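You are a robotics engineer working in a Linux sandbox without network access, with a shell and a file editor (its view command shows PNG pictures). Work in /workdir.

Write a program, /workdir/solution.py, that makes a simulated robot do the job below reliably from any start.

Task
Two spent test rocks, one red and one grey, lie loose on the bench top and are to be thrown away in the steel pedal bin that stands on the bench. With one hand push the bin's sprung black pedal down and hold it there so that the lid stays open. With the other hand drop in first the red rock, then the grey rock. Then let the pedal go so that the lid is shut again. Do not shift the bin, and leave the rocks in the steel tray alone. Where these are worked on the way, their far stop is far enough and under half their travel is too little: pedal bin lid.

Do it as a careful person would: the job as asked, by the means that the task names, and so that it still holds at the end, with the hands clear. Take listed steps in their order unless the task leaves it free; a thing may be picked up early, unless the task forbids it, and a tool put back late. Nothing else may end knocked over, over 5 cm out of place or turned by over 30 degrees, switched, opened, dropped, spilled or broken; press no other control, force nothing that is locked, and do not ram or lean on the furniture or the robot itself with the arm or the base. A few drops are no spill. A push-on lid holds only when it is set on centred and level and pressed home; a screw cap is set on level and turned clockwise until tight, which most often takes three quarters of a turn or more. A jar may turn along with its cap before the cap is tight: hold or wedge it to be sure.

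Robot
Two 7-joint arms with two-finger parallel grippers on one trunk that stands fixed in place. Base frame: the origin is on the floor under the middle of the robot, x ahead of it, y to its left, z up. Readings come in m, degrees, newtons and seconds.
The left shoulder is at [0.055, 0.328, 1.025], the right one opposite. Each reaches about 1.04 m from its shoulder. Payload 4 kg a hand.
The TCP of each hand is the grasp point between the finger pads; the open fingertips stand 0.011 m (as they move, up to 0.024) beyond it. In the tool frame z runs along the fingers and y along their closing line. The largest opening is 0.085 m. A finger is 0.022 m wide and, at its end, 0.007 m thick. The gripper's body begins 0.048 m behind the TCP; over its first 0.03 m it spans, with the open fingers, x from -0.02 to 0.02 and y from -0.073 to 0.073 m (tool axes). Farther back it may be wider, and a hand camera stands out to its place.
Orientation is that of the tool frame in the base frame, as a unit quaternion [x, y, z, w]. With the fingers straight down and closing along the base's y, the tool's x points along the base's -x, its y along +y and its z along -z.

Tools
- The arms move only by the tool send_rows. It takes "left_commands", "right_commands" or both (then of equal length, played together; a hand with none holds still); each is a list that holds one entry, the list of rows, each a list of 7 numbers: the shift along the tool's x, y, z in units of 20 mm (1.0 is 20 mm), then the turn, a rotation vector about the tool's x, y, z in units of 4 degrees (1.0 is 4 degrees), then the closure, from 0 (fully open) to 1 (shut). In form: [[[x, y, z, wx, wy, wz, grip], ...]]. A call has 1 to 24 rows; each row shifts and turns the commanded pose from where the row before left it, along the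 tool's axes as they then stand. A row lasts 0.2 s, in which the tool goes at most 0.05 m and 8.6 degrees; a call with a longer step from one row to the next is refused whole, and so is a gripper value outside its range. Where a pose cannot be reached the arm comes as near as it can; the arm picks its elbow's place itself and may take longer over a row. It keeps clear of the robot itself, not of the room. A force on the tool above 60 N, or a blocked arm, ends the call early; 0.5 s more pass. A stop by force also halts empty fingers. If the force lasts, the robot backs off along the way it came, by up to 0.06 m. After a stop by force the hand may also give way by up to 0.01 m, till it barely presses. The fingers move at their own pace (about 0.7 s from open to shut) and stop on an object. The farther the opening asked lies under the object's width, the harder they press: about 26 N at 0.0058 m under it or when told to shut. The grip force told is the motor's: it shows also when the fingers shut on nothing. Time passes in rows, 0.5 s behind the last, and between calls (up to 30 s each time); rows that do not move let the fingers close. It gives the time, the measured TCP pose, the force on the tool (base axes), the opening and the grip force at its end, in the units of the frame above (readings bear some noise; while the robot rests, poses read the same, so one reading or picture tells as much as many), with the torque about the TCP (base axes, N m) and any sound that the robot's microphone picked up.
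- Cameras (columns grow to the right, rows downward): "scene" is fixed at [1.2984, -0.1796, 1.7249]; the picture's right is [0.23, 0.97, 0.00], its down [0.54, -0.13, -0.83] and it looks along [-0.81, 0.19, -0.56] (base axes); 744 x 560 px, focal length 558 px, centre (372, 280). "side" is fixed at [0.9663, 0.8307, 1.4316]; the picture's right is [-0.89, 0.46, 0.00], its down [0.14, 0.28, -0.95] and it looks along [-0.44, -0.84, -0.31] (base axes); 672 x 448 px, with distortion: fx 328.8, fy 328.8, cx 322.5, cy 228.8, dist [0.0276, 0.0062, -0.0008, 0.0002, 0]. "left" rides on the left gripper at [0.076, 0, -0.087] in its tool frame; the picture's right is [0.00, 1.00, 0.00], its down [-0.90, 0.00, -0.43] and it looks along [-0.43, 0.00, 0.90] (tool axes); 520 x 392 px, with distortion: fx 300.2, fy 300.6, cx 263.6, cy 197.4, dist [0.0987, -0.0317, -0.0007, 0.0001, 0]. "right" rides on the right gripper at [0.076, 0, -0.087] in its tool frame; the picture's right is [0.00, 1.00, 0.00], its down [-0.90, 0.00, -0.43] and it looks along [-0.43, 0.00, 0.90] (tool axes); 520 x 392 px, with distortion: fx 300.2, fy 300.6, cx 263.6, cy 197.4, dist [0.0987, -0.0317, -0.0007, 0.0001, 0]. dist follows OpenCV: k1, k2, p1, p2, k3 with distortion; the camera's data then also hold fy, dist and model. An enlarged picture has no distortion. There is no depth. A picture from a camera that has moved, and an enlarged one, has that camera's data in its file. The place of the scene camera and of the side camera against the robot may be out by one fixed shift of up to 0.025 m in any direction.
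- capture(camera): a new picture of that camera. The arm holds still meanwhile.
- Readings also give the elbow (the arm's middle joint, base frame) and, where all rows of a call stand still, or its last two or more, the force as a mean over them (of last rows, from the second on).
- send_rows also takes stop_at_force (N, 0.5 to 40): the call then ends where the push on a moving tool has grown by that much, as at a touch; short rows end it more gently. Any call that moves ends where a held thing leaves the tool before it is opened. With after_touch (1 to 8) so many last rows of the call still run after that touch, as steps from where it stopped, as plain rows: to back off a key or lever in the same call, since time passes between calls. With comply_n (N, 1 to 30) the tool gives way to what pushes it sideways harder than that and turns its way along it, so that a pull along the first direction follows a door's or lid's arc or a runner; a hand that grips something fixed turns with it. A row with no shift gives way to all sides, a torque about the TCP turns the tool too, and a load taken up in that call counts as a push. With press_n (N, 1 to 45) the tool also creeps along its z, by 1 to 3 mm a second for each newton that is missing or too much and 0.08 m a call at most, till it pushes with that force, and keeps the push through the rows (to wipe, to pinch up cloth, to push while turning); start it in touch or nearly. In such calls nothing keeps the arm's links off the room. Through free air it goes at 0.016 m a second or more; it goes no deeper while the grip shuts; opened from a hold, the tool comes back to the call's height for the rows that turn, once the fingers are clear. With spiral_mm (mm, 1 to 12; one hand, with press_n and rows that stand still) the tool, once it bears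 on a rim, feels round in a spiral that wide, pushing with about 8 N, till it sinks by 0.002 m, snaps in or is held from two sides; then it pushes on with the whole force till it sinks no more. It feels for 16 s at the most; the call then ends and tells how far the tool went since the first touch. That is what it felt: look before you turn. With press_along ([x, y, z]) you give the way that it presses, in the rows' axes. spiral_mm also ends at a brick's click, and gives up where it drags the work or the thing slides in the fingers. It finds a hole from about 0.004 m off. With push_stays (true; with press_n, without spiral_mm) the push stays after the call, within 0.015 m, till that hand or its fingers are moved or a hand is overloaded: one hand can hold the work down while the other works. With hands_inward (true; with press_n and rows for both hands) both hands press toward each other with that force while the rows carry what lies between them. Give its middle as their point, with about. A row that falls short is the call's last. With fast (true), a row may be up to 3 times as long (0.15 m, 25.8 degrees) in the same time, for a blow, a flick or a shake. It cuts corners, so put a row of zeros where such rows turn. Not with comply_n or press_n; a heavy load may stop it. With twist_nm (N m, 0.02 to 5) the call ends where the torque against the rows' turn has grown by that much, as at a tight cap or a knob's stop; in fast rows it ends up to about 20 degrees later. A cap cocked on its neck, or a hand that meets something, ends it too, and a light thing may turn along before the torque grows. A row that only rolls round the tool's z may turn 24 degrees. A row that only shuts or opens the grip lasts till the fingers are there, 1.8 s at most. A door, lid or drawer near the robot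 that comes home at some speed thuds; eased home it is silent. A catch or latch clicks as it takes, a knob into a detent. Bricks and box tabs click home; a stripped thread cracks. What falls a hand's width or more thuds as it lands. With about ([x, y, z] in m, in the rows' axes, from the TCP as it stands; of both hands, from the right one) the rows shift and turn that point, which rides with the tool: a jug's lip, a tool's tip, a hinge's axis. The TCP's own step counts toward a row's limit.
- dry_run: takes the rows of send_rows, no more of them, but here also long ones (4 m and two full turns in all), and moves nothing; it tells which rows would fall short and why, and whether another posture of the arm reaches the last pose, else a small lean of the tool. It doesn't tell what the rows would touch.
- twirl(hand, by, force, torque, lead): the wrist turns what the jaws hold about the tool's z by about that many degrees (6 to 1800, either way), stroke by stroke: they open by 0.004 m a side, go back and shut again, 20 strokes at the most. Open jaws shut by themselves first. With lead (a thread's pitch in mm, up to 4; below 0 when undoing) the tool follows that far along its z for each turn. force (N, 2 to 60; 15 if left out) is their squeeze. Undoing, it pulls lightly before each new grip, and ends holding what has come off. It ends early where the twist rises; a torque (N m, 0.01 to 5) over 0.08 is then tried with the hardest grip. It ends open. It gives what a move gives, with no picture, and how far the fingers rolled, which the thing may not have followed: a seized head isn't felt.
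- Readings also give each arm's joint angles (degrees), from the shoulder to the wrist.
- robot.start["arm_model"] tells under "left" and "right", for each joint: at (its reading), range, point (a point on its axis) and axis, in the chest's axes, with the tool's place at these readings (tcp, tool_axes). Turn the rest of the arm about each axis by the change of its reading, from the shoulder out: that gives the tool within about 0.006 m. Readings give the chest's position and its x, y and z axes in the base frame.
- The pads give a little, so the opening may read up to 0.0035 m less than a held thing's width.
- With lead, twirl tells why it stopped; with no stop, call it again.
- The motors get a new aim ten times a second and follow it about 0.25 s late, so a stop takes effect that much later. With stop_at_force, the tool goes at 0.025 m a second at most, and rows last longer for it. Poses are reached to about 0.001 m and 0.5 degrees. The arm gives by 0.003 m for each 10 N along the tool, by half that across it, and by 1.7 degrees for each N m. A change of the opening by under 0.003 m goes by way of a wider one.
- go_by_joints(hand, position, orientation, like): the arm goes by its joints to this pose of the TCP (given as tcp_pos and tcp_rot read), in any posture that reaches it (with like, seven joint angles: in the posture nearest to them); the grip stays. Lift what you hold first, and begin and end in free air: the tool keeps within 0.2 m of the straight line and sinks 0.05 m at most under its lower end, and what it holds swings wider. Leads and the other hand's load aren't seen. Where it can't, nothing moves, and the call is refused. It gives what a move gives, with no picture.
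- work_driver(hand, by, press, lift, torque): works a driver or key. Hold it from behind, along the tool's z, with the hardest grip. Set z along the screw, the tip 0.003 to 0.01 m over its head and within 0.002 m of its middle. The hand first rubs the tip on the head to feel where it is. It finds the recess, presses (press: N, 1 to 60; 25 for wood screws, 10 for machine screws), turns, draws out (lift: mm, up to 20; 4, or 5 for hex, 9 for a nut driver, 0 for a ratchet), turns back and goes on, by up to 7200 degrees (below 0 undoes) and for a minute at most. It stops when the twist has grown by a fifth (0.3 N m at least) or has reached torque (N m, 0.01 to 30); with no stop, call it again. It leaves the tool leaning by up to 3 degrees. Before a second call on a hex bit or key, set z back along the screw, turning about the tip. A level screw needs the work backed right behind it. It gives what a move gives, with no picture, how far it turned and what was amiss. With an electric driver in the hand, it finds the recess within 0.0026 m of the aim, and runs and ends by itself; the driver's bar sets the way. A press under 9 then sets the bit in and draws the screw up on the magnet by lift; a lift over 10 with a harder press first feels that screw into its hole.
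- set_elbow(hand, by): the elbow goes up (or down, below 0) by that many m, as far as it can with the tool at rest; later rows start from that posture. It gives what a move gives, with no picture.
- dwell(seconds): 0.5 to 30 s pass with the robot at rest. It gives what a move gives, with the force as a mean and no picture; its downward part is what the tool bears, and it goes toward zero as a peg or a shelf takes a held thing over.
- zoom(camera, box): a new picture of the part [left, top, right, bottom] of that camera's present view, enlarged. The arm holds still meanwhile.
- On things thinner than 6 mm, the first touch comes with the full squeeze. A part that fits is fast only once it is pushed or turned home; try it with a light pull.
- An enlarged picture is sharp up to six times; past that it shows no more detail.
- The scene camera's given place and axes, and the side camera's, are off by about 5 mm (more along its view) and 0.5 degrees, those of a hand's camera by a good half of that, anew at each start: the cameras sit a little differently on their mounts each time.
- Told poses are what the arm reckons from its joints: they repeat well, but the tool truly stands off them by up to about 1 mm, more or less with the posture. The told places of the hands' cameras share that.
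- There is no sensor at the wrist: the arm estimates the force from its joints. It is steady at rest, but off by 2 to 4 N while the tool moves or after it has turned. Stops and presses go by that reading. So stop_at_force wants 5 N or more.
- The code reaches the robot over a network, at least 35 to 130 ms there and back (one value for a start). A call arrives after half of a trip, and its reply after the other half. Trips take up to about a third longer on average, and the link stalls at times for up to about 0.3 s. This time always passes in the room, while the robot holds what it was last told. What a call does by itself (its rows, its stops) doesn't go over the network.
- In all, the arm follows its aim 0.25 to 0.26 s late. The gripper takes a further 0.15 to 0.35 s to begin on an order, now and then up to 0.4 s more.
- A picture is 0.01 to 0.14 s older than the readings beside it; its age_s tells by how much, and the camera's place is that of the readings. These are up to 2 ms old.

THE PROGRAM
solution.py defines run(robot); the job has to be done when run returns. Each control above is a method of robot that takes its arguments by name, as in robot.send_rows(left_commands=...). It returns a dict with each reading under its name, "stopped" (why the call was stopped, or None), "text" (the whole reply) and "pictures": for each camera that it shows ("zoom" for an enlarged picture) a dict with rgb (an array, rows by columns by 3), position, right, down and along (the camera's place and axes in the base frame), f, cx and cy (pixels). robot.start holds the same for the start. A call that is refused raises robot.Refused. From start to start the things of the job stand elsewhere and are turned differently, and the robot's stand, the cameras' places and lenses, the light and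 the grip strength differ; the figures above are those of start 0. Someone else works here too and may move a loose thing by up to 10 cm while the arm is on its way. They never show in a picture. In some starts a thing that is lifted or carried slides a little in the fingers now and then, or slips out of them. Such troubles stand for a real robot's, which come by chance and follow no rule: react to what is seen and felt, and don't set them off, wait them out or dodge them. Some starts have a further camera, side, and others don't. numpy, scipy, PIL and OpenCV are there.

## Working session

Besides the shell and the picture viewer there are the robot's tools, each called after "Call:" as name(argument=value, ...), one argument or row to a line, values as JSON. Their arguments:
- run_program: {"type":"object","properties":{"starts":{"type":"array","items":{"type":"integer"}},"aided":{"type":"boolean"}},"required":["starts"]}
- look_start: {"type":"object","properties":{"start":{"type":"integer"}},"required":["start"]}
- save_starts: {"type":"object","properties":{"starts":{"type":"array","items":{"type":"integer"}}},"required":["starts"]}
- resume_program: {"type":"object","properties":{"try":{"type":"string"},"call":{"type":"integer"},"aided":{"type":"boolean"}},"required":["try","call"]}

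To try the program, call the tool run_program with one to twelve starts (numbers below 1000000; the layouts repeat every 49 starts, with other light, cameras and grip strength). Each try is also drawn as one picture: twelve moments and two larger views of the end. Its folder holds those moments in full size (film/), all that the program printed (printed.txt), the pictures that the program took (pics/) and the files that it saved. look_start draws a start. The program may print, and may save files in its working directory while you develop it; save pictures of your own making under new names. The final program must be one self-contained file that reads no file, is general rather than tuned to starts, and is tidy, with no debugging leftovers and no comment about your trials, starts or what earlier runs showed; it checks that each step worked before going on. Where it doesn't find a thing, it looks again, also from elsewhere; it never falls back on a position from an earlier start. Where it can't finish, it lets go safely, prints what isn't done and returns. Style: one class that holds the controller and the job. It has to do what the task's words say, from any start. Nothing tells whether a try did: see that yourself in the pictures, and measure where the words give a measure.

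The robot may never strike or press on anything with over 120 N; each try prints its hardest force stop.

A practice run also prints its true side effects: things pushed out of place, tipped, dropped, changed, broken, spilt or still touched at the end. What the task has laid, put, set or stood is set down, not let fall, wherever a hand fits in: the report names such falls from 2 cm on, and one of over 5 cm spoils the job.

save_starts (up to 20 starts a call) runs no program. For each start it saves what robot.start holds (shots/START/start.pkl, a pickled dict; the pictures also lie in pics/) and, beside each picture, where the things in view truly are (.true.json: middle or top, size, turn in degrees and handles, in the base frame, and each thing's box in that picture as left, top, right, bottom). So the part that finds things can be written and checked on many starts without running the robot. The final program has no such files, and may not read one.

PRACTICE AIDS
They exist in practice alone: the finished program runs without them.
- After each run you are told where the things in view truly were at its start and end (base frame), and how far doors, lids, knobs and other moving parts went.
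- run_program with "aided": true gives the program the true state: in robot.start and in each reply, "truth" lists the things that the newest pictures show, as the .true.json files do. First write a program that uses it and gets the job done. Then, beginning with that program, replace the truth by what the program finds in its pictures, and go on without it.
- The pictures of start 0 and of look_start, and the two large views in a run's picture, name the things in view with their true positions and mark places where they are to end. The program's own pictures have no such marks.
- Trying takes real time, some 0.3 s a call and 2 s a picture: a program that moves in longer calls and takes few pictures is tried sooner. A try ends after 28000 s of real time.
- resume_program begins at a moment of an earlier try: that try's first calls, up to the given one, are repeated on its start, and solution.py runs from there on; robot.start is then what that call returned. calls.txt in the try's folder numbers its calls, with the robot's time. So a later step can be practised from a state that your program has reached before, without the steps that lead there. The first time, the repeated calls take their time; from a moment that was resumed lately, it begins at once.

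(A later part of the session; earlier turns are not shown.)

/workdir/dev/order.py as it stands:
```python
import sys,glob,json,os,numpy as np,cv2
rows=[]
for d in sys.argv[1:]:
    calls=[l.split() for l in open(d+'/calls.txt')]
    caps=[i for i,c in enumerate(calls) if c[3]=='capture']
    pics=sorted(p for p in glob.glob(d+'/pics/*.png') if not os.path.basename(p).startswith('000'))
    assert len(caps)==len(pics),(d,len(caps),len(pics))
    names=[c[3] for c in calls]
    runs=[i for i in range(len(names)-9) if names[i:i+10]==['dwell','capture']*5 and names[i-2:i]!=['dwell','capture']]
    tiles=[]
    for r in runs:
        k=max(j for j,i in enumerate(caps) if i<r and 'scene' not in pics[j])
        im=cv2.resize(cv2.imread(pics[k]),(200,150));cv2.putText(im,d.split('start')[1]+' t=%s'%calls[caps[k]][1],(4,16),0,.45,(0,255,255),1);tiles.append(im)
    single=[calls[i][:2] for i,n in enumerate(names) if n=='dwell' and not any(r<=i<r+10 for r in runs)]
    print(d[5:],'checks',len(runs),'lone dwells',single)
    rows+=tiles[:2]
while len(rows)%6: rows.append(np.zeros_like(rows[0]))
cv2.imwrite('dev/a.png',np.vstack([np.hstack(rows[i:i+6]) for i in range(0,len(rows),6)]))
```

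Call:
run_program(
  starts=[926300,740608,127428,863868,171047,436663,714160,886421,195112,564326],
)

```text
start 926300: the program ran to its end; ended at 272 s after 135 calls; force stops 0; side effects: none; picture: runs/058_start926300/film.png
truly, at the start (base frame, m): pedal bin lid middle [0.382, -0.66, 1.138], turned to -0.0 degrees (shut 0.0, open 94.0); test rock middle [0.47, -0.373, 0.789], turned 51.0 degrees; pedal bin middle [0.383, -0.66, 0.947], turned -104.0 degrees; test rock middle [0.573, -0.281, 0.789], turned -153.0 degrees; pedal middle [0.238, -0.624, 0.814], turned to -0.0 degrees (shut 0.0, open 6.0)
truly, at the end (base frame, m): pedal bin lid middle [0.382, -0.66, 1.138], turned to -0.0 degrees (shut 0.0, open 94.0); test rock middle [0.387, -0.572, 0.807], turned -104.0 degrees; pedal bin middle [0.383, -0.661, 0.947], turned -104.0 degrees; test rock middle [0.306, -0.696, 0.812], turned 9.0 degrees
truly, parts that move: pedal bin lid turns from 0 (shut) to 94 (open) degrees: -0 at the start, -0 to 68.2 on the way, -0 at the end; pedal turns from 0 (shut) to 6 (open) degrees: -0 at the start, -0 to 6.5 on the way, -0 at the end; bench scale tare button slides from 0 (shut) to 2 (open) mm: -0 at the start, -0 to -0 on the way, -0 at the end
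Done: both rocks are in the bin and its lid is shut.

start 740608: the program ran to its end; ended at 233 s after 133 calls; force stops 0; side effects: none; picture: runs/058_start740608/film.png
truly, at the start (base frame, m): pedal bin lid middle [0.736, -0.132, 1.138], turned to -0.0 degrees (shut 0.0, open 94.0); test rock middle [0.598, 0.102, 0.789], turned -91.0 degrees; pedal bin middle [0.737, -0.132, 0.947], turned -86.0 degrees; test rock middle [0.614, 0.273, 0.789], turned 15.0 degrees; pedal middle [0.587, -0.143, 0.814], turned to -0.0 degrees (shut 0.0, open 6.0)
truly, at the end (base frame, m): pedal bin lid middle [0.736, -0.132, 1.138], turned to -0.0 degrees (shut 0.0, open 94.0); test rock middle [0.75, -0.224, 0.813], turned 47.0 degrees; pedal bin middle [0.737, -0.132, 0.947], turned -86.0 degrees; test rock middle [0.737, -0.031, 0.818], turned 17.0 degrees
truly, parts that move: pedal bin lid turns from 0 (shut) to 94 (open) degrees: -0 at the start, -0 to 68.2 on the way, -0 at the end; pedal turns from 0 (shut) to 6 (open) degrees: -0 at the start, -0 to 6.5 on the way, -0 at the end
Done: both rocks are in the bin and its lid is shut.

start 127428: the program ran to its end; ended at 227 s after 131 calls; force stops 0; side effects: none; picture: runs/058_start127428/film.png
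truly, at the start (base frame, m): pedal bin lid middle [0.579, -0.101, 1.138], turned to -0.0 degrees (shut 0.0, open 94.0); test rock middle [0.493, 0.374, 0.789], turned 90.0 degrees; pedal bin middle [0.579, -0.1, 0.947], turned 0.0 degrees; test rock middle [0.479, 0.444, 0.789], turned 113.0 degrees; pedal middle [0.579, -0.25, 0.814], turned to -0.0 degrees (shut 0.0, open 6.0); soil tamper middle [0.649, 0.18, 0.842], turned -90.0 degrees
truly, at the end (base frame, m): pedal bin lid middle [0.579, -0.101, 1.138], turned to -0.0 degrees (shut 0.0, open 94.0); test rock middle [0.493, -0.126, 0.807], turned -18.0 degrees; pedal bin middle [0.579, -0.1, 0.947], turned 0.0 degrees; test rock middle [0.662, -0.05, 0.82], turned -34.0 degrees
truly, parts that move: pedal bin lid turns from 0 (shut) to 94 (open) degrees: -0 at the start, -0 to 68.2 on the way, -0 at the end; pedal turns from 0 (shut) to 6 (open) degrees: -0 at the start, -0 to 6.5 on the way, -0 at the end; bench scale tare button slides from 0 (shut) to 2 (open) mm: -0 at the start, -0 to -0 on the way, -0 at the end
Done: both rocks are in the bin and its lid is shut.

start 863868: the program ran to its end; ended at 269 s after 142 calls; force stops 0; side effects: none; picture: runs/058_start863868/film.png
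truly, at the start (base frame, m): pedal bin lid middle [0.62, -0.3, 1.138], turned to -0.0 degrees (shut 0.0, open 94.0); test rock middle [0.605, -0.07, 0.789], turned 101.0 degrees; pedal bin middle [0.62, -0.299, 0.947], turned 0.0 degrees; test rock middle [0.589, 0.233, 0.789], turned 134.0 degrees; pedal middle [0.62, -0.449, 0.814], turned to -0.0 degrees (shut 0.0, open 6.0)
truly, at the end (base frame, m): pedal bin lid middle [0.62, -0.3, 1.138], turned to -0.0 degrees (shut 0.0, open 94.0); test rock middle [0.607, -0.395, 0.82], turned 10.0 degrees; pedal bin middle [0.62, -0.299, 0.947], turned 0.0 degrees; test rock middle [0.6, -0.232, 0.815], turned 21.0 degrees
truly, parts that move: pedal bin lid turns from 0 (shut) to 94 (open) degrees: -0 at the start, -0 to 68.2 on the way, -0 at the end; pedal turns from 0 (shut) to 6 (open) degrees: -0 at the start, -0 to 6.5 on the way, -0 at the end; bench scale tare button slides from 0 (shut) to 2 (open) mm: -0 at the start, -0 to -0 on the way, -0 at the end
Done: both rocks are in the bin and its lid is shut.

start 171047: the program ran to its end; ended at 231 s after 135 calls; force stops 0; side effects: none; picture: runs/058_start171047/film.png
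truly, at the start (base frame, m): pedal bin lid middle [0.765, -0.07, 1.138], turned to -0.0 degrees (shut 0.0, open 94.0); test rock middle [0.573, 0.08, 0.789], turned -111.0 degrees; pedal bin middle [0.765, -0.071, 0.947], turned 168.0 degrees; test rock middle [0.678, 0.341, 0.789], turned -128.0 degrees
truly, at the end (base frame, m): pedal bin lid middle [0.766, -0.07, 1.138], turned to -0.0 degrees (shut 0.0, open 94.0); test rock middle [0.685, -0.098, 0.813], turned -94.0 degrees; pedal bin middle [0.766, -0.071, 0.947], turned 168.0 degrees; test rock middle [0.709, -0.002, 0.812], turned -9.0 degrees
truly, parts that move: pedal bin lid turns from 0 (shut) to 94 (open) degrees: -0 at the start, -0 to 68.2 on the way, -0 at the end; pedal turns from 0 (shut) to 6 (open) degrees: -0 at the start, -0 to 6.5 on the way, -0 at the end
Done: both rocks are in the bin and its lid is shut.

start 436663: the program ran to its end; ended at 198 s after 121 calls; force stops 0; side effects: none; picture: runs/058_start436663/film.png
truly, at the start (base frame, m): pedal bin lid middle [0.624, -0.204, 1.138], turned to -0.0 degrees (shut 0.0, open 94.0); test rock middle [0.42, -0.175, 0.789], turned -132.0 degrees; pedal bin middle [0.625, -0.204, 0.947], turned -88.0 degrees; test rock middle [0.506, 0.08, 0.789], turned -64.0 degrees; pedal middle [0.475, -0.208, 0.814], turned to -0.0 degrees (shut 0.0, open 6.0)
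truly, at the end (base frame, m): pedal bin lid middle [0.624, -0.204, 1.138], turned to -0.0 degrees (shut 0.0, open 94.0); test rock middle [0.699, -0.147, 0.807], turned 144.0 degrees; pedal bin middle [0.625, -0.204, 0.947], turned -89.0 degrees; test rock middle [0.621, -0.286, 0.812], turned 67.0 degrees
truly, parts that move: pedal bin lid turns from 0 (shut) to 94 (open) degrees: -0 at the start, -0 to 68.2 on the way, -0 at the end; pedal turns from 0 (shut) to 6 (open) degrees: -0 at the start, -0 to 6.5 on the way, -0 at the end; bench scale tare button slides from 0 (shut) to 2 (open) mm: -0 at the start, -0 to -0 on the way, -0 at the end
Done: both rocks are in the bin and its lid is shut.

start 714160: the program ran to its end; ended at 229 s after 131 calls; force stops 0; side effects: none; picture: runs/058_start714160/film.png
truly, at the start (base frame, m): pedal bin lid middle [0.641, -0.229, 1.138], turned to -0.0 degrees (shut 0.0, open 94.0); test rock middle [0.535, 0.142, 0.789], turned -115.0 degrees; pedal bin middle [0.64, -0.23, 0.947], turned 119.0 degrees; test rock middle [0.609, 0.261, 0.789], turned -59.0 degrees
truly, at the end (base frame, m): pedal bin lid middle [0.641, -0.229, 1.138], turned to -0.0 degrees (shut 0.0, open 94.0); test rock middle [0.648, -0.138, 0.807], turned 132.0 degrees; pedal bin middle [0.64, -0.23, 0.947], turned 119.0 degrees; test rock middle [0.599, -0.249, 0.812], turned -61.0 degrees
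truly, parts that move: pedal bin lid turns from 0 (shut) to 94 (open) degrees: -0 at the start, -0 to 68.2 on the way, -0 at the end; pedal turns from 0 (shut) to 6 (open) degrees: -0 at the start, -0 to 6.5 on the way, -0 at the end; bench scale tare button slides from 0 (shut) to 2 (open) mm: -0 at the start, -0 to -0 on the way, -0 at the end
Done: both rocks are in the bin and its lid is shut.

start 886421: the program ran to its end; ended at 237 s after 134 calls; force stops 0; side effects: none; picture: runs/058_start886421/film.png
truly, at the start (base frame, m): pedal bin lid middle [0.72, -0.28, 1.138], turned to -0.0 degrees (shut 0.0, open 94.0); test rock middle [0.682, -0.059, 0.789], turned -162.0 degrees; pedal bin middle [0.72, -0.279, 0.947], turned 0.0 degrees; test rock middle [0.697, 0.202, 0.789], turned -177.0 degrees
truly, at the end (base frame, m): pedal bin lid middle [0.719, -0.281, 1.139], turned to -0.0 degrees (shut 0.0, open 94.0); test rock middle [0.626, -0.274, 0.819], turned -72.0 degrees; pedal bin middle [0.72, -0.28, 0.948], turned 0.0 degrees; test rock middle [0.662, -0.339, 0.821], turned -180.0 degrees
truly, parts that move: pedal bin lid turns from 0 (shut) to 94 (open) degrees: -0 at the start, -0 to 68.2 on the way, -0 at the end; pedal turns from 0 (shut) to 6 (open) degrees: -0 at the start, -0 to 6.5 on the way, -0 at the end; bench scale tare button slides from 0 (shut) to 2 (open) mm: -0 at the start, -0 to -0 on the way, -0 at the end
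Done: both rocks are in the bin and its lid is shut.

start 195112: the program ran to its end; ended at 219 s after 127 calls; force stops 0; side effects: none; picture: runs/058_start195112/film.png
truly, at the start (base frame, m): pedal bin lid middle [0.681, -0.215, 1.138], turned to -0.0 degrees (shut 0.0, open 94.0); test rock middle [0.531, 0.016, 0.789], turned -142.0 degrees; pedal bin middle [0.682, -0.214, 0.947], turned -47.0 degrees; test rock middle [0.637, 0.369, 0.789], turned -60.0 degrees; pedal middle [0.572, -0.316, 0.814], turned to -0.0 degrees (shut 0.0, open 6.0)
truly, at the end (base frame, m): pedal bin lid middle [0.682, -0.215, 1.138], turned to -0.0 degrees (shut 0.0, open 94.0); test rock middle [0.688, -0.272, 0.813], turned 161.0 degrees; pedal bin middle [0.682, -0.214, 0.947], turned -47.0 degrees; test rock middle [0.663, -0.226, 0.812], turned -128.0 degrees
truly, parts that move: pedal bin lid turns from 0 (shut) to 94 (open) degrees: -0 at the start, -0 to 68.2 on the way, -0 at the end; pedal turns from 0 (shut) to 6 (open) degrees: -0 at the start, -0 to 6.5 on the way, -0 at the end; bench scale tare button slides from 0 (shut) to 2 (open) mm: -0 at the start, -0 to -0 on the way, -0 at the end
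Done: both rocks are in the bin and its lid is shut.

start 564326: the program ran to its end; ended at 221 s after 130 calls; force stops 0; side effects: none; picture: runs/058_start564326/film.png
truly, at the start (base frame, m): pedal bin lid middle [0.7, -0.048, 1.138], turned to -0.0 degrees (shut 0.0, open 94.0); test rock middle [0.51, 0.186, 0.789], turned -55.0 degrees; pedal bin middle [0.701, -0.048, 0.947], turned -72.0 degrees; test rock middle [0.592, 0.281, 0.789], turned -48.0 degrees; pedal middle [0.558, -0.093, 0.814], turned to -0.0 degrees (shut 0.0, open 6.0); soil tamper middle [0.683, 0.23, 0.842], turned -90.0 degrees
truly, at the end (base frame, m): pedal bin lid middle [0.7, -0.048, 1.138], turned to -0.0 degrees (shut 0.0, open 94.0); test rock middle [0.624, -0.099, 0.814], turned -33.0 degrees; pedal bin middle [0.701, -0.048, 0.947], turned -73.0 degrees; test rock middle [0.752, -0.094, 0.813], turned 121.0 degrees
truly, parts that move: pedal bin lid turns from 0 (shut) to 94 (open) degrees: -0 at the start, -0 to 68.2 on the way, -0 at the end; pedal turns from 0 (shut) to 6 (open) degrees: -0 at the start, -0 to 6.5 on the way, -0 at the end; bench scale tare button slides from 0 (shut) to 2 (open) mm: -0 at the start, -0 to -0 on the way, -0 at the end
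Done: both rocks are in the bin and its lid is shut.
```

```bash
cd /workdir && md5sum solution.py && ls runs | tail -12 && python3 dev/order.py runs/058_start*
```

```text
4ab34f967374ae13399026dbaa6d7c7a  solution.py
057_start42986
057_start629658
058_start127428
058_start171047
058_start195112
058_start436663
058_start564326
058_start714160
058_start740608
058_start863868
058_start886421
058_start926300
058_start127428 checks 2 lone dwells []
058_start171047 checks 2 lone dwells []
058_start195112 checks 2 lone dwells []
058_start436663 checks 2 lone dwells []
058_start564326 checks 2 lone dwells []
058_start714160 checks 2 lone dwells []
058_start740608 checks 2 lone dwells []
058_start863868 checks 2 lone dwells []
058_start886421 checks 2 lone dwells []
058_start926300 checks 2 lone dwells []
```

View /workdir/dev/a.png

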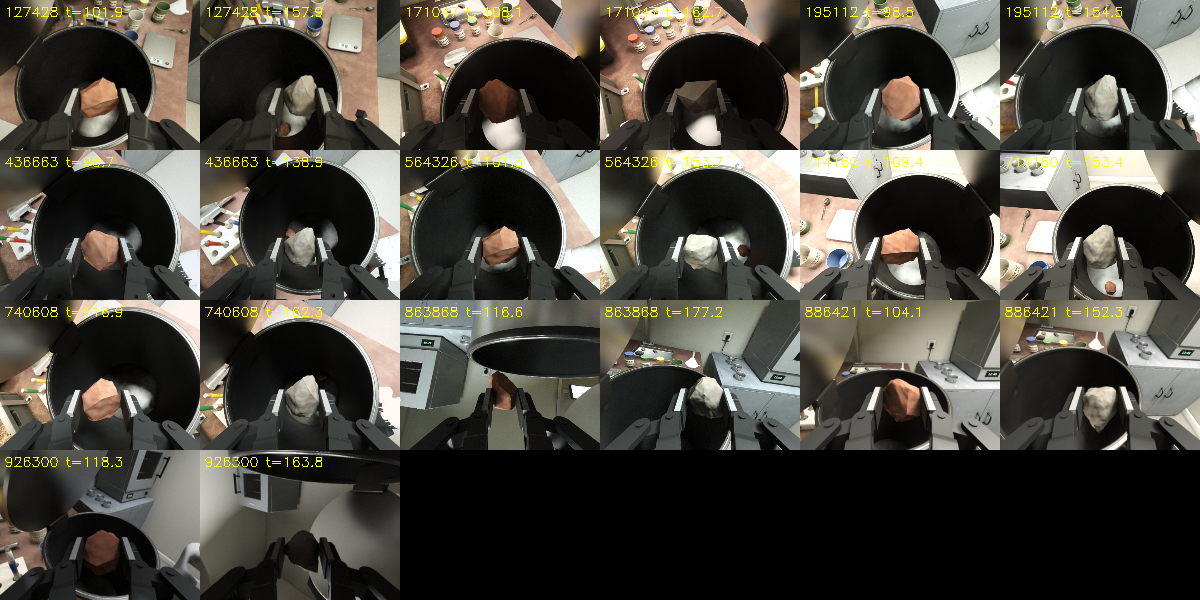

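Call:
run_program(
  starts=[850555,90581,648845,935326,972426,852578,397967,351937,919542,758357],
)

```text
start 850555: the program ran to its end; ended at 227 s after 135 calls; force stops 0; side effects: none; picture: runs/059_start850555/film.png
truly, at the start (base frame, m): pedal bin lid middle [0.638, -0.207, 1.138], turned to -0.0 degrees (shut 0.0, open 94.0); test rock middle [0.383, -0.076, 0.789], turned 160.0 degrees; pedal bin middle [0.638, -0.206, 0.947], turned -7.0 degrees; test rock middle [0.578, 0.159, 0.789], turned 49.0 degrees; pedal middle [0.618, -0.355, 0.814], turned to -0.0 degrees (shut 0.0, open 6.0)
truly, at the end (base frame, m): pedal bin lid middle [0.638, -0.207, 1.138], turned to -0.0 degrees (shut 0.0, open 94.0); test rock middle [0.651, -0.232, 0.813], turned 149.0 degrees; pedal bin middle [0.638, -0.206, 0.947], turned -7.0 degrees; test rock middle [0.585, -0.28, 0.816], turned 111.0 degrees
truly, parts that move: pedal bin lid turns from 0 (shut) to 94 (open) degrees: -0 at the start, -0 to 68.2 on the way, -0 at the end; pedal turns from 0 (shut) to 6 (open) degrees: -0 at the start, -0 to 6.5 on the way, -0 at the end; bench scale tare button slides from 0 (shut) to 2 (open) mm: -0 at the start, -0 to -0 on the way, -0 at the end
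Done: both rocks are in the bin and its lid is shut.

start 90581: the program ran to its end; ended at 263 s after 145 calls; force stops 0; side effects: none; picture: runs/059_start90581/film.png
truly, at the start (base frame, m): pedal bin lid middle [0.676, -0.221, 1.138], turned to -0.0 degrees (shut 0.0, open 94.0); test rock middle [0.604, 0.079, 0.789], turned 103.0 degrees; pedal bin middle [0.675, -0.221, 0.947], turned 84.0 degrees; test rock middle [0.652, 0.207, 0.789], turned -73.0 degrees
truly, at the end (base frame, m): pedal bin lid middle [0.677, -0.221, 1.138], turned to -0.0 degrees (shut 0.0, open 94.0); test rock middle [0.645, -0.259, 0.813], turned 56.0 degrees; pedal bin middle [0.675, -0.221, 0.947], turned 84.0 degrees; test rock middle [0.728, -0.133, 0.821], turned 19.0 degrees
truly, parts that move: pedal bin lid turns from 0 (shut) to 94 (open) degrees: -0 at the start, -0 to 68.2 on the way, -0 at the end; pedal turns from 0 (shut) to 6 (open) degrees: -0 at the start, -0 to 6.5 on the way, -0 at the end; bench scale tare button slides from 0 (shut) to 2 (open) mm: -0 at the start, -0 to -0 on the way, -0 at the end
Done: both rocks are in the bin and its lid is shut.

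start 648845: the program ran to its end; ended at 218 s after 124 calls; force stops 0; side effects: none; picture: runs/059_start648845/film.png
truly, at the start (base frame, m): pedal bin lid middle [0.671, -0.002, 1.138], turned to -0.0 degrees (shut 0.0, open 94.0); test rock middle [0.436, 0.099, 0.789], turned -160.0 degrees; pedal bin middle [0.672, -0.002, 0.947], turned -82.0 degrees; test rock middle [0.56, 0.27, 0.789], turned 4.0 degrees
truly, at the end (base frame, m): pedal bin lid middle [0.671, -0.002, 1.138], turned to -0.0 degrees (shut 0.0, open 94.0); test rock middle [0.608, -0.021, 0.807], turned 33.0 degrees; pedal bin middle [0.672, -0.002, 0.947], turned -82.0 degrees; test rock middle [0.741, -0.032, 0.816], turned 21.0 degrees
truly, parts that move: pedal bin lid turns from 0 (shut) to 94 (open) degrees: -0 at the start, -0 to 68.2 on the way, -0 at the end; pedal turns from 0 (shut) to 6 (open) degrees: -0 at the start, -0 to 6.5 on the way, -0 at the end
Done: both rocks are in the bin and its lid is shut.

start 935326: the program ran to its end; ended at 238 s after 136 calls; force stops 0; side effects: none; picture: runs/059_start935326/film.png
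truly, at the start (base frame, m): pedal bin lid middle [0.624, 0.058, 1.138], turned to -0.0 degrees (shut 0.0, open 94.0); test rock middle [0.493, 0.302, 0.789], turned -125.0 degrees; pedal bin middle [0.624, 0.059, 0.947], turned -24.0 degrees; test rock middle [0.4, 0.361, 0.789], turned 144.0 degrees; soil tamper middle [0.69, 0.315, 0.842], turned -90.0 degrees; pedal middle [0.562, -0.078, 0.814], turned to -0.0 degrees (shut 0.0, open 6.0)
truly, at the end (base frame, m): pedal bin lid middle [0.624, 0.058, 1.138], turned to -0.0 degrees (shut 0.0, open 94.0); test rock middle [0.664, -0.022, 0.813], turned -41.0 degrees; pedal bin middle [0.624, 0.059, 0.947], turned -24.0 degrees; test rock middle [0.7, 0.048, 0.813], turned -174.0 degrees
truly, parts that move: pedal bin lid turns from 0 (shut) to 94 (open) degrees: -0 at the start, -0 to 68.2 on the way, -0 at the end; pedal turns from 0 (shut) to 6 (open) degrees: -0 at the start, -0 to 6.5 on the way, -0 at the end; bench scale tare button slides from 0 (shut) to 2 (open) mm: -0 at the start, -0 to -0 on the way, -0 at the end
Done: both rocks are in the bin and its lid is shut.

start 972426: the program ran to its end; ended at 278 s after 149 calls; force stops 0; side effects: none; picture: runs/059_start972426/film.png
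truly, at the start (base frame, m): pedal bin lid middle [0.614, -0.101, 1.138], turned to -0.0 degrees (shut 0.0, open 94.0); test rock middle [0.632, 0.088, 0.789], turned 3.0 degrees; pedal bin middle [0.614, -0.1, 0.947], turned 0.0 degrees; test rock middle [0.62, 0.351, 0.789], turned -39.0 degrees; pedal middle [0.614, -0.25, 0.814], turned to -0.0 degrees (shut 0.0, open 6.0)
truly, at the end (base frame, m): pedal bin lid middle [0.614, -0.101, 1.138], turned to -0.0 degrees (shut 0.0, open 94.0); test rock middle [0.543, -0.158, 0.807], turned 146.0 degrees; pedal bin middle [0.614, -0.1, 0.947], turned 0.0 degrees; test rock middle [0.658, -0.174, 0.815], turned -44.0 degrees
truly, parts that move: pedal bin lid turns from 0 (shut) to 94 (open) degrees: -0 at the start, -0 to 68.2 on the way, -0 at the end; pedal turns from 0 (shut) to 6 (open) degrees: -0 at the start, -0 to 6.5 on the way, -0 at the end; bench scale tare button slides from 0 (shut) to 2 (open) mm: -0 at the start, -0 to -0 on the way, -0 at the end
Done: both rocks are in the bin and its lid is shut.

start 852578: the program ran to its end; ended at 274 s after 154 calls; force stops 0; side effects: none; picture: runs/059_start852578/film.png
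truly, at the start (base frame, m): pedal bin lid middle [0.647, -0.172, 1.138], turned to -0.0 degrees (shut 0.0, open 94.0); test rock middle [0.523, 0.036, 0.789], turned 161.0 degrees; pedal bin middle [0.647, -0.171, 0.947], turned 24.0 degrees; test rock middle [0.574, 0.214, 0.789], turned -36.0 degrees
truly, at the end (base frame, m): pedal bin lid middle [0.648, -0.171, 1.138], turned to -0.0 degrees (shut 0.0, open 94.0); test rock middle [0.593, -0.23, 0.807], turned -123.0 degrees; pedal bin middle [0.647, -0.171, 0.948], turned 24.0 degrees; test rock middle [0.617, -0.256, 0.814], turned 29.0 degrees
truly, parts that move: pedal bin lid turns from 0 (shut) to 94 (open) degrees: -0 at the start, -0 to 68.2 on the way, -0 at the end; pedal turns from 0 (shut) to 6 (open) degrees: -0 at the start, -0 to 6.5 on the way, -0 at the end; bench scale tare button slides from 0 (shut) to 2 (open) mm: -0 at the start, -0 to -0 on the way, -0 at the end
Done: both rocks are in the bin and its lid is shut.

start 397967: the program ran to its end; ended at 230 s after 131 calls; force stops 0; side effects: none; picture: runs/059_start397967/film.png
truly, at the start (base frame, m): pedal bin lid middle [0.719, -0.287, 1.138], turned to -0.0 degrees (shut 0.0, open 94.0); test rock middle [0.523, -0.059, 0.789], turned -108.0 degrees; pedal bin middle [0.719, -0.288, 0.947], turned 167.0 degrees; test rock middle [0.622, 0.071, 0.789], turned 48.0 degrees
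truly, at the end (base frame, m): pedal bin lid middle [0.72, -0.287, 1.138], turned to -0.0 degrees (shut 0.0, open 94.0); test rock middle [0.802, -0.277, 0.813], turned -110.0 degrees; pedal bin middle [0.719, -0.288, 0.947], turned 167.0 degrees; test rock middle [0.716, -0.226, 0.812], turned -108.0 degrees
truly, parts that move: pedal bin lid turns from 0 (shut) to 94 (open) degrees: -0 at the start, -0 to 68.2 on the way, -0 at the end; pedal turns from 0 (shut) to 6 (open) degrees: -0 at the start, -0 to 6.5 on the way, -0 at the end
Done: both rocks are in the bin and its lid is shut.

start 351937: the program ran to its end; ended at 261 s after 138 calls; force stops 0; side effects: none; picture: runs/059_start351937/film.png
truly, at the start (base frame, m): pedal bin lid middle [0.679, -0.281, 1.138], turned to -0.0 degrees (shut 0.0, open 94.0); test rock middle [0.497, 0.195, 0.789], turned 175.0 degrees; pedal bin middle [0.678, -0.28, 0.947], turned 45.0 degrees; test rock middle [0.619, 0.303, 0.789], turned -26.0 degrees
truly, at the end (base frame, m): pedal bin lid middle [0.679, -0.281, 1.138], turned to -0.0 degrees (shut 0.0, open 94.0); test rock middle [0.625, -0.222, 0.813], turned 40.0 degrees; pedal bin middle [0.678, -0.28, 0.947], turned 45.0 degrees; test rock middle [0.749, -0.227, 0.812], turned -113.0 degrees
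truly, parts that move: pedal bin lid turns from 0 (shut) to 94 (open) degrees: -0 at the start, -0 to 68.2 on the way, -0 at the end; pedal turns from 0 (shut) to 6 (open) degrees: -0 at the start, -0 to 6.5 on the way, -0 at the end; bench scale tare button slides from 0 (shut) to 2 (open) mm: -0 at the start, -0 to -0 on the way, -0 at the end
Done: both rocks are in the bin and its lid is shut.

start 919542: the program ran to its end; ended at 222 s after 125 calls; force stops 0; side effects: none; picture: runs/059_start919542/film.png
truly, at the start (base frame, m): pedal bin lid middle [0.713, -0.133, 1.138], turned to -0.0 degrees (shut 0.0, open 94.0); test rock middle [0.457, 0.264, 0.789], turned -175.0 degrees; pedal bin middle [0.714, -0.133, 0.947], turned -94.0 degrees; test rock middle [0.58, 0.512, 0.789], turned -51.0 degrees; pedal middle [0.564, -0.124, 0.814], turned to -0.0 degrees (shut 0.0, open 6.0)
truly, at the end (base frame, m): pedal bin lid middle [0.713, -0.133, 1.138], turned to -0.0 degrees (shut 0.0, open 94.0); test rock middle [0.732, -0.052, 0.807], turned -140.0 degrees; pedal bin middle [0.714, -0.133, 0.947], turned -94.0 degrees; test rock middle [0.778, -0.175, 0.813], turned 170.0 degrees
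truly, parts that move: pedal bin lid turns from 0 (shut) to 94 (open) degrees: -0 at the start, -0 to 68.2 on the way, -0 at the end; pedal turns from 0 (shut) to 6 (open) degrees: -0 at the start, -0 to 6.5 on the way, -0 at the end; bench scale tare button slides from 0 (shut) to 2 (open) mm: -0 at the start, -0 to -0 on the way, -0 at the end
Done: both rocks are in the bin and its lid is shut.

start 758357: the program ran to its end; ended at 235 s after 134 calls; force stops 0; side effects: none; picture: runs/059_start758357/film.png
truly, at the start (base frame, m): pedal bin lid middle [0.694, -0.194, 1.138], turned to -0.0 degrees (shut 0.0, open 94.0); test rock middle [0.528, 0.267, 0.789], turned 101.0 degrees; pedal bin middle [0.694, -0.193, 0.947], turned -25.0 degrees; test rock middle [0.515, 0.345, 0.789], turned -7.0 degrees; pedal middle [0.63, -0.329, 0.814], turned to -0.0 degrees (shut 0.0, open 6.0)
truly, at the end (base frame, m): pedal bin lid middle [0.694, -0.194, 1.138], turned to -0.0 degrees (shut 0.0, open 94.0); test rock middle [0.627, -0.257, 0.813], turned 0.0 degrees; pedal bin middle [0.694, -0.193, 0.947], turned -25.0 degrees; test rock middle [0.638, -0.146, 0.812], turned -108.0 degrees
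truly, parts that move: pedal bin lid turns from 0 (shut) to 94 (open) degrees: -0 at the start, -0 to 68.2 on the way, -0 at the end; pedal turns from 0 (shut) to 6 (open) degrees: -0 at the start, -0 to 6.5 on the way, -0 at the end; bench scale tare button slides from 0 (shut) to 2 (open) mm: -0 at the start, -0 to -0 on the way, -0 at the end
Done: both rocks are in the bin and its lid is shut.
```

```bash
cd /workdir && python3 dev/order.py runs/059_start*
```

```text
059_start351937 checks 2 lone dwells []
059_start397967 checks 2 lone dwells []
059_start648845 checks 2 lone dwells []
059_start758357 checks 2 lone dwells []
059_start850555 checks 2 lone dwells []
059_start852578 checks 2 lone dwells [['52', '98.2']]
059_start90581 checks 2 lone dwells []
059_start919542 checks 2 lone dwells []
059_start935326 checks 2 lone dwells []
059_start972426 checks 2 lone dwells []
```

View /workdir/dev/a.png

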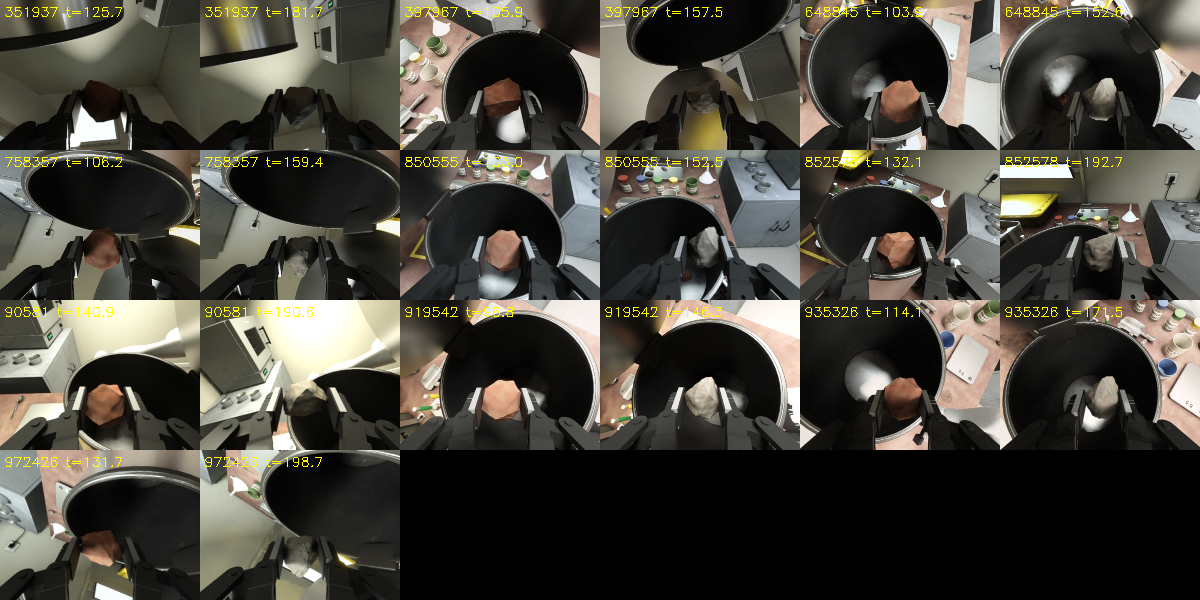

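```bash
cd /workdir && sed -n 44,72p runs/059_start852578/calls.txt | cut -c1-200; cat runs/059_start852578/printed.txt; ls runs/059_start852578
```

```text
44 85.1 s go_by_joints
45 85.3 s capture
46 88.7 s send_rows
47 88.8 s capture
48 91.6 s send_rows
49 93.6 s send_rows
50 95.0 s send_rows
51 96.6 s send_rows
52 98.2 s dwell
53 99.1 s send_rows
54 99.9 s send_rows
55 100.7 s send_rows
56 101.6 s send_rows
57 102.4 s send_rows
58 104.6 s send_rows
59 106.9 s go_by_joints
60 107.0 s capture
61 110.4 s send_rows
62 110.5 s capture
63 113.4 s send_rows
64 115.4 s send_rows
65 116.8 s send_rows
66 119.6 s send_rows
67 123.8 s go_by_joints
68 125.6 s go_by_joints
69 127.4 s go_by_joints
70 128.4 s go_by_joints
71 129.5 s go_by_joints
72 130.8 s go_by_joints
Done: both rocks are in the bin and its lid is shut.
calls.txt
film
film.png
pics
printed.txt
solution.py
```

Call:
run_program(
  starts=[646508,222169,617129,20590,56440,83932,796151,63363,574943],
)

```text
start 646508: the program ran to its end; ended at 236 s after 129 calls; force stops 0; side effects: none; picture: runs/060_start646508/film.png
truly, at the start (base frame, m): pedal bin lid middle [0.646, -0.196, 1.138], turned to -0.0 degrees (shut 0.0, open 94.0); test rock middle [0.481, 0.119, 0.789], turned 46.0 degrees; pedal bin middle [0.646, -0.197, 0.947], turned 169.0 degrees; test rock middle [0.563, 0.305, 0.789], turned 34.0 degrees; soil tamper middle [0.62, 0.18, 0.842], turned -90.0 degrees
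truly, at the end (base frame, m): pedal bin lid middle [0.646, -0.196, 1.138], turned to -0.0 degrees (shut 0.0, open 94.0); test rock middle [0.685, -0.256, 0.813], turned 112.0 degrees; pedal bin middle [0.646, -0.197, 0.947], turned 169.0 degrees; test rock middle [0.638, -0.236, 0.816], turned -21.0 degrees
truly, parts that move: pedal bin lid turns from 0 (shut) to 94 (open) degrees: -0 at the start, -0 to 68.2 on the way, -0 at the end; pedal turns from 0 (shut) to 6 (open) degrees: -0 at the start, -0 to 6.5 on the way, -0 at the end; bench scale tare button slides from 0 (shut) to 2 (open) mm: -0 at the start, -0 to -0 on the way, -0 at the end
Done: both rocks are in the bin and its lid is shut.

start 222169: the program ran to its end; ended at 251 s after 135 calls; force stops 0; side effects: none; picture: runs/060_start222169/film.png
truly, at the start (base frame, m): pedal bin lid middle [0.67, -0.345, 1.138], turned to -0.0 degrees (shut 0.0, open 94.0); test rock middle [0.512, -0.169, 0.789], turned -53.0 degrees; pedal bin middle [0.67, -0.344, 0.947], turned 0.0 degrees; test rock middle [0.648, 0.009, 0.789], turned 154.0 degrees
truly, at the end (base frame, m): pedal bin lid middle [0.67, -0.345, 1.138], turned to -0.0 degrees (shut 0.0, open 94.0); test rock middle [0.668, -0.419, 0.813], turned 102.0 degrees; pedal bin middle [0.67, -0.344, 0.947], turned 0.0 degrees; test rock middle [0.701, -0.364, 0.813], turned -111.0 degrees
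truly, parts that move: pedal bin lid turns from 0 (shut) to 94 (open) degrees: -0 at the start, -0 to 68.2 on the way, -0 at the end; pedal turns from 0 (shut) to 6 (open) degrees: -0 at the start, -0 to 6.5 on the way, -0 at the end; bench scale tare button slides from 0 (shut) to 2 (open) mm: -0 at the start, -0 to -0 on the way, -0 at the end
Done: both rocks are in the bin and its lid is shut.

start 617129: the program ran to its end; ended at 241 s after 131 calls; force stops 0; side effects: none; picture: runs/060_start617129/film.png
truly, at the start (base frame, m): pedal bin lid middle [0.713, -0.101, 1.138], turned to -0.0 degrees (shut 0.0, open 94.0); test rock middle [0.641, 0.068, 0.789], turned 62.0 degrees; pedal bin middle [0.713, -0.1, 0.947], turned 0.0 degrees; test rock middle [0.818, 0.314, 0.789], turned 172.0 degrees
truly, at the end (base frame, m): pedal bin lid middle [0.714, -0.101, 1.138], turned to -0.0 degrees (shut 0.0, open 94.0); test rock middle [0.786, -0.142, 0.807], turned 32.0 degrees; pedal bin middle [0.714, -0.1, 0.947], turned 0.0 degrees; test rock middle [0.749, -0.186, 0.82], turned -9.0 degrees
truly, parts that move: pedal bin lid turns from 0 (shut) to 94 (open) degrees: -0 at the start, -0 to 68.2 on the way, -0 at the end; pedal turns from 0 (shut) to 6 (open) degrees: -0 at the start, -0 to 6.5 on the way, -0 at the end; bench scale tare button slides from 0 (shut) to 2 (open) mm: -0 at the start, -0 to -0 on the way, -0 at the end
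Done: both rocks are in the bin and its lid is shut.

start 20590: the program ran to its end; ended at 218 s after 130 calls; force stops 0; side effects: none; picture: runs/060_start20590/film.png
truly, at the start (base frame, m): pedal bin lid middle [0.673, -0.255, 1.138], turned to -0.0 degrees (shut 0.0, open 94.0); test rock middle [0.428, 0.092, 0.789], turned -80.0 degrees; pedal bin middle [0.674, -0.255, 0.947], turned -75.0 degrees; test rock middle [0.554, 0.257, 0.789], turned 16.0 degrees; pedal middle [0.529, -0.294, 0.814], turned to -0.0 degrees (shut 0.0, open 6.0); soil tamper middle [0.593, 0.13, 0.842], turned -90.0 degrees
truly, at the end (base frame, m): pedal bin lid middle [0.673, -0.255, 1.138], turned to -0.0 degrees (shut 0.0, open 94.0); test rock middle [0.591, -0.297, 0.815], turned -35.0 degrees; pedal bin middle [0.674, -0.255, 0.947], turned -75.0 degrees; test rock middle [0.626, -0.273, 0.813], turned -35.0 degrees
truly, parts that move: pedal bin lid turns from 0 (shut) to 94 (open) degrees: -0 at the start, -0 to 68.2 on the way, -0 at the end; pedal turns from 0 (shut) to 6 (open) degrees: -0 at the start, -0 to 6.5 on the way, -0 at the end; bench scale tare button slides from 0 (shut) to 2 (open) mm: -0 at the start, -0 to -0 on the way, -0 at the end
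Done: both rocks are in the bin and its lid is shut.

start 56440: the program ran to its end; ended at 229 s after 133 calls; force stops 0; side effects: none; picture: runs/060_start56440/film.png
truly, at the start (base frame, m): pedal bin lid middle [0.688, -0.157, 1.138], turned to -0.0 degrees (shut 0.0, open 94.0); test rock middle [0.453, -0.165, 0.789], turned 106.0 degrees; pedal bin middle [0.688, -0.156, 0.947], turned 14.0 degrees; test rock middle [0.444, 0.147, 0.789], turned -14.0 degrees
truly, at the end (base frame, m): pedal bin lid middle [0.689, -0.157, 1.138], turned to -0.0 degrees (shut 0.0, open 94.0); test rock middle [0.661, -0.076, 0.819], turned 110.0 degrees; pedal bin middle [0.688, -0.156, 0.947], turned 14.0 degrees; test rock middle [0.603, -0.149, 0.813], turned -108.0 degrees
truly, parts that move: pedal bin lid turns from 0 (shut) to 94 (open) degrees: -0 at the start, -0 to 68.2 on the way, -0 at the end; pedal turns from 0 (shut) to 6 (open) degrees: -0 at the start, -0 to 6.5 on the way, -0 at the end; bench scale tare button slides from 0 (shut) to 2 (open) mm: -0 at the start, -0 to -0 on the way, -0 at the end
Done: both rocks are in the bin and its lid is shut.

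start 83932: the program ran to its end; ended at 245 s after 136 calls; force stops 0; side effects: none; picture: runs/060_start83932/film.png
truly, at the start (base frame, m): pedal bin lid middle [0.62, -0.211, 1.138], turned to -0.0 degrees (shut 0.0, open 94.0); test rock middle [0.481, -0.011, 0.789], turned -13.0 degrees; pedal bin middle [0.62, -0.21, 0.947], turned 0.0 degrees; test rock middle [0.535, 0.323, 0.789], turned 15.0 degrees; pedal middle [0.62, -0.36, 0.814], turned to -0.0 degrees (shut 0.0, open 6.0)
truly, at the end (base frame, m): pedal bin lid middle [0.62, -0.211, 1.138], turned to -0.0 degrees (shut 0.0, open 94.0); test rock middle [0.606, -0.28, 0.807], turned -151.0 degrees; pedal bin middle [0.62, -0.21, 0.947], turned 0.0 degrees; test rock middle [0.55, -0.2, 0.812], turned 117.0 degrees
truly, parts that move: pedal bin lid turns from 0 (shut) to 94 (open) degrees: -0 at the start, -0 to 68.2 on the way, -0 at the end; pedal turns from 0 (shut) to 6 (open) degrees: -0 at the start, -0 to 6.5 on the way, -0 at the end; bench scale tare button slides from 0 (shut) to 2 (open) mm: -0 at the start, -0 to -0 on the way, -0 at the end
Done: both rocks are in the bin and its lid is shut.

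start 796151: the program ran to its end; ended at 242 s after 137 calls; force stops 0; side effects: none; picture: runs/060_start796151/film.png
truly, at the start (base frame, m): pedal bin lid middle [0.584, -0.101, 1.138], turned to -0.0 degrees (shut 0.0, open 94.0); test rock middle [0.513, 0.079, 0.789], turned -155.0 degrees; pedal bin middle [0.584, -0.1, 0.947], turned 0.0 degrees; test rock middle [0.487, 0.161, 0.789], turned 24.0 degrees; pedal middle [0.584, -0.25, 0.814], turned to -0.0 degrees (shut 0.0, open 6.0); soil tamper middle [0.654, 0.18, 0.842], turned -90.0 degrees
truly, at the end (base frame, m): pedal bin lid middle [0.584, -0.101, 1.138], turned to -0.0 degrees (shut 0.0, open 94.0); test rock middle [0.645, -0.131, 0.813], turned -171.0 degrees; pedal bin middle [0.584, -0.1, 0.947], turned 0.0 degrees; test rock middle [0.53, -0.109, 0.812], turned 174.0 degrees
truly, parts that move: pedal bin lid turns from 0 (shut) to 94 (open) degrees: -0 at the start, -0 to 68.2 on the way, -0 at the end; pedal turns from 0 (shut) to 6 (open) degrees: -0 at the start, -0 to 6.5 on the way, -0 at the end; bench scale tare button slides from 0 (shut) to 2 (open) mm: -0 at the start, -0 to -0 on the way, -0 at the end
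Done: both rocks are in the bin and its lid is shut.

start 63363: the program ran to its end; ended at 240 s after 133 calls; force stops 0; side effects: none; picture: runs/060_start63363/film.png
truly, at the start (base frame, m): pedal bin lid middle [0.729, -0.051, 1.138], turned to -0.0 degrees (shut 0.0, open 94.0); test rock middle [0.555, 0.079, 0.789], turned 36.0 degrees; pedal bin middle [0.729, -0.05, 0.947], turned 0.0 degrees; test rock middle [0.466, 0.332, 0.789], turned -69.0 degrees
truly, at the end (base frame, m): pedal bin lid middle [0.729, -0.051, 1.138], turned to -0.0 degrees (shut 0.0, open 94.0); test rock middle [0.659, -0.068, 0.813], turned 42.0 degrees; pedal bin middle [0.729, -0.05, 0.947], turned 0.0 degrees; test rock middle [0.771, 0.025, 0.812], turned 99.0 degrees
truly, parts that move: pedal bin lid turns from 0 (shut) to 94 (open) degrees: -0 at the start, -0 to 68.2 on the way, -0 at the end; pedal turns from 0 (shut) to 6 (open) degrees: -0 at the start, -0 to 6.5 on the way, -0 at the end; bench scale tare button slides from 0 (shut) to 2 (open) mm: -0 at the start, -0 to -0 on the way, -0 at the end
Done: both rocks are in the bin and its lid is shut.

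start 574943: the program ran to its end; ended at 214 s after 115 calls; force stops 0; side effects: none; picture: runs/060_start574943/film.png
truly, at the start (base frame, m): pedal bin lid middle [0.689, -0.224, 1.138], turned to -0.0 degrees (shut 0.0, open 94.0); test rock middle [0.861, 0.056, 0.789], turned 93.0 degrees; pedal bin middle [0.689, -0.225, 0.947], turned 147.0 degrees; test rock middle [0.813, 0.269, 0.789], turned -169.0 degrees
truly, at the end (base frame, m): pedal bin lid middle [0.69, -0.224, 1.138], turned to -0.0 degrees (shut 0.0, open 94.0); test rock middle [0.614, -0.187, 0.807], turned 153.0 degrees; pedal bin middle [0.689, -0.225, 0.947], turned 147.0 degrees; test rock middle [0.784, -0.232, 0.812], turned -108.0 degrees
truly, parts that move: pedal bin lid turns from 0 (shut) to 94 (open) degrees: -0 at the start, -0 to 68.2 on the way, -0 at the end; bench scale tare button slides from 0 (shut) to 2 (open) mm: -0 at the start, -0 to -0 on the way, -0 at the end; pedal turns from 0 (shut) to 6 (open) degrees: -0 at the start, -0 to 6.5 on the way, -0 at the end
Done: both rocks are in the bin and its lid is shut.
```

```bash
cd /workdir && python3 dev/order.py runs/060_start*; ls runs/059_start852578/pics | head -60
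```

```text
060_start20590 checks 2 lone dwells []
060_start222169 checks 2 lone dwells []
060_start56440 checks 2 lone dwells []
060_start574943 checks 2 lone dwells []
060_start617129 checks 2 lone dwells []
060_start63363 checks 2 lone dwells []
060_start646508 checks 2 lone dwells []
060_start796151 checks 2 lone dwells []
060_start83932 checks 2 lone dwells []
000_left.json
000_left.png
000_right.json
000_right.png
000_scene.json
000_scene.png
000_side.json
000_side.png
002_scene.json
002_scene.png
003_right.json
003_right.png
004_left.json
004_left.png
005_side.json
005_side.png
009_right.json
009_right.png
014_right.json
014_right.png
025_left.json
025_left.png
028_left.json
028_left.png
030_left.json
030_left.png
038_right.json
038_right.png
042_right.json
042_right.png
057_left.json
057_left.png
059_left.json
059_left.png
075_left.json
075_left.png
078_left.json
078_left.png
093_left.json
093_left.png
099_scene.json
099_scene.png
101_scene.json
101_scene.png
103_scene.json
103_scene.png
105_scene.json
105_scene.png
107_scene.json
107_scene.png
118_left.json
118_left.png
121_left.json
121_left.png
135_left.json
135_left.png
141_scene.json
141_scene.png
143_scene.json
143_scene.png
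```

View /workdir/dev/a.png

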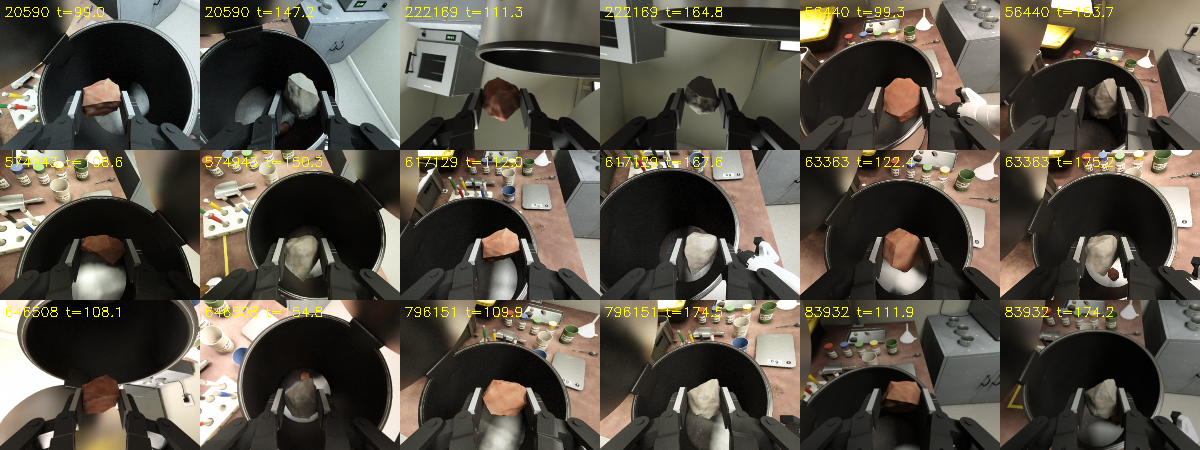

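```bash
cd /workdir && python3 - <<'E'
from PIL import Image
d='runs/059_start852578/pics/'
ims=[Image.open(d+n+'_left.png').convert('RGB').resize((390,294)) for n in ('057','059','075','078')]
o=Image.new('RGB',(780,588))
for i,m in enumerate(ims): o.paste(m,((i%2)*390,(i//2)*294))
o.save('dev/b.png')
E
grep -n "dwell" solution.py
```

```text
787:            self.state = {**self.state, **self.robot.dwell(seconds=1.0)}
1236:            reply = self.command("dwell", seconds=0.5)
1253:            self.command("dwell", seconds=4.0)
```

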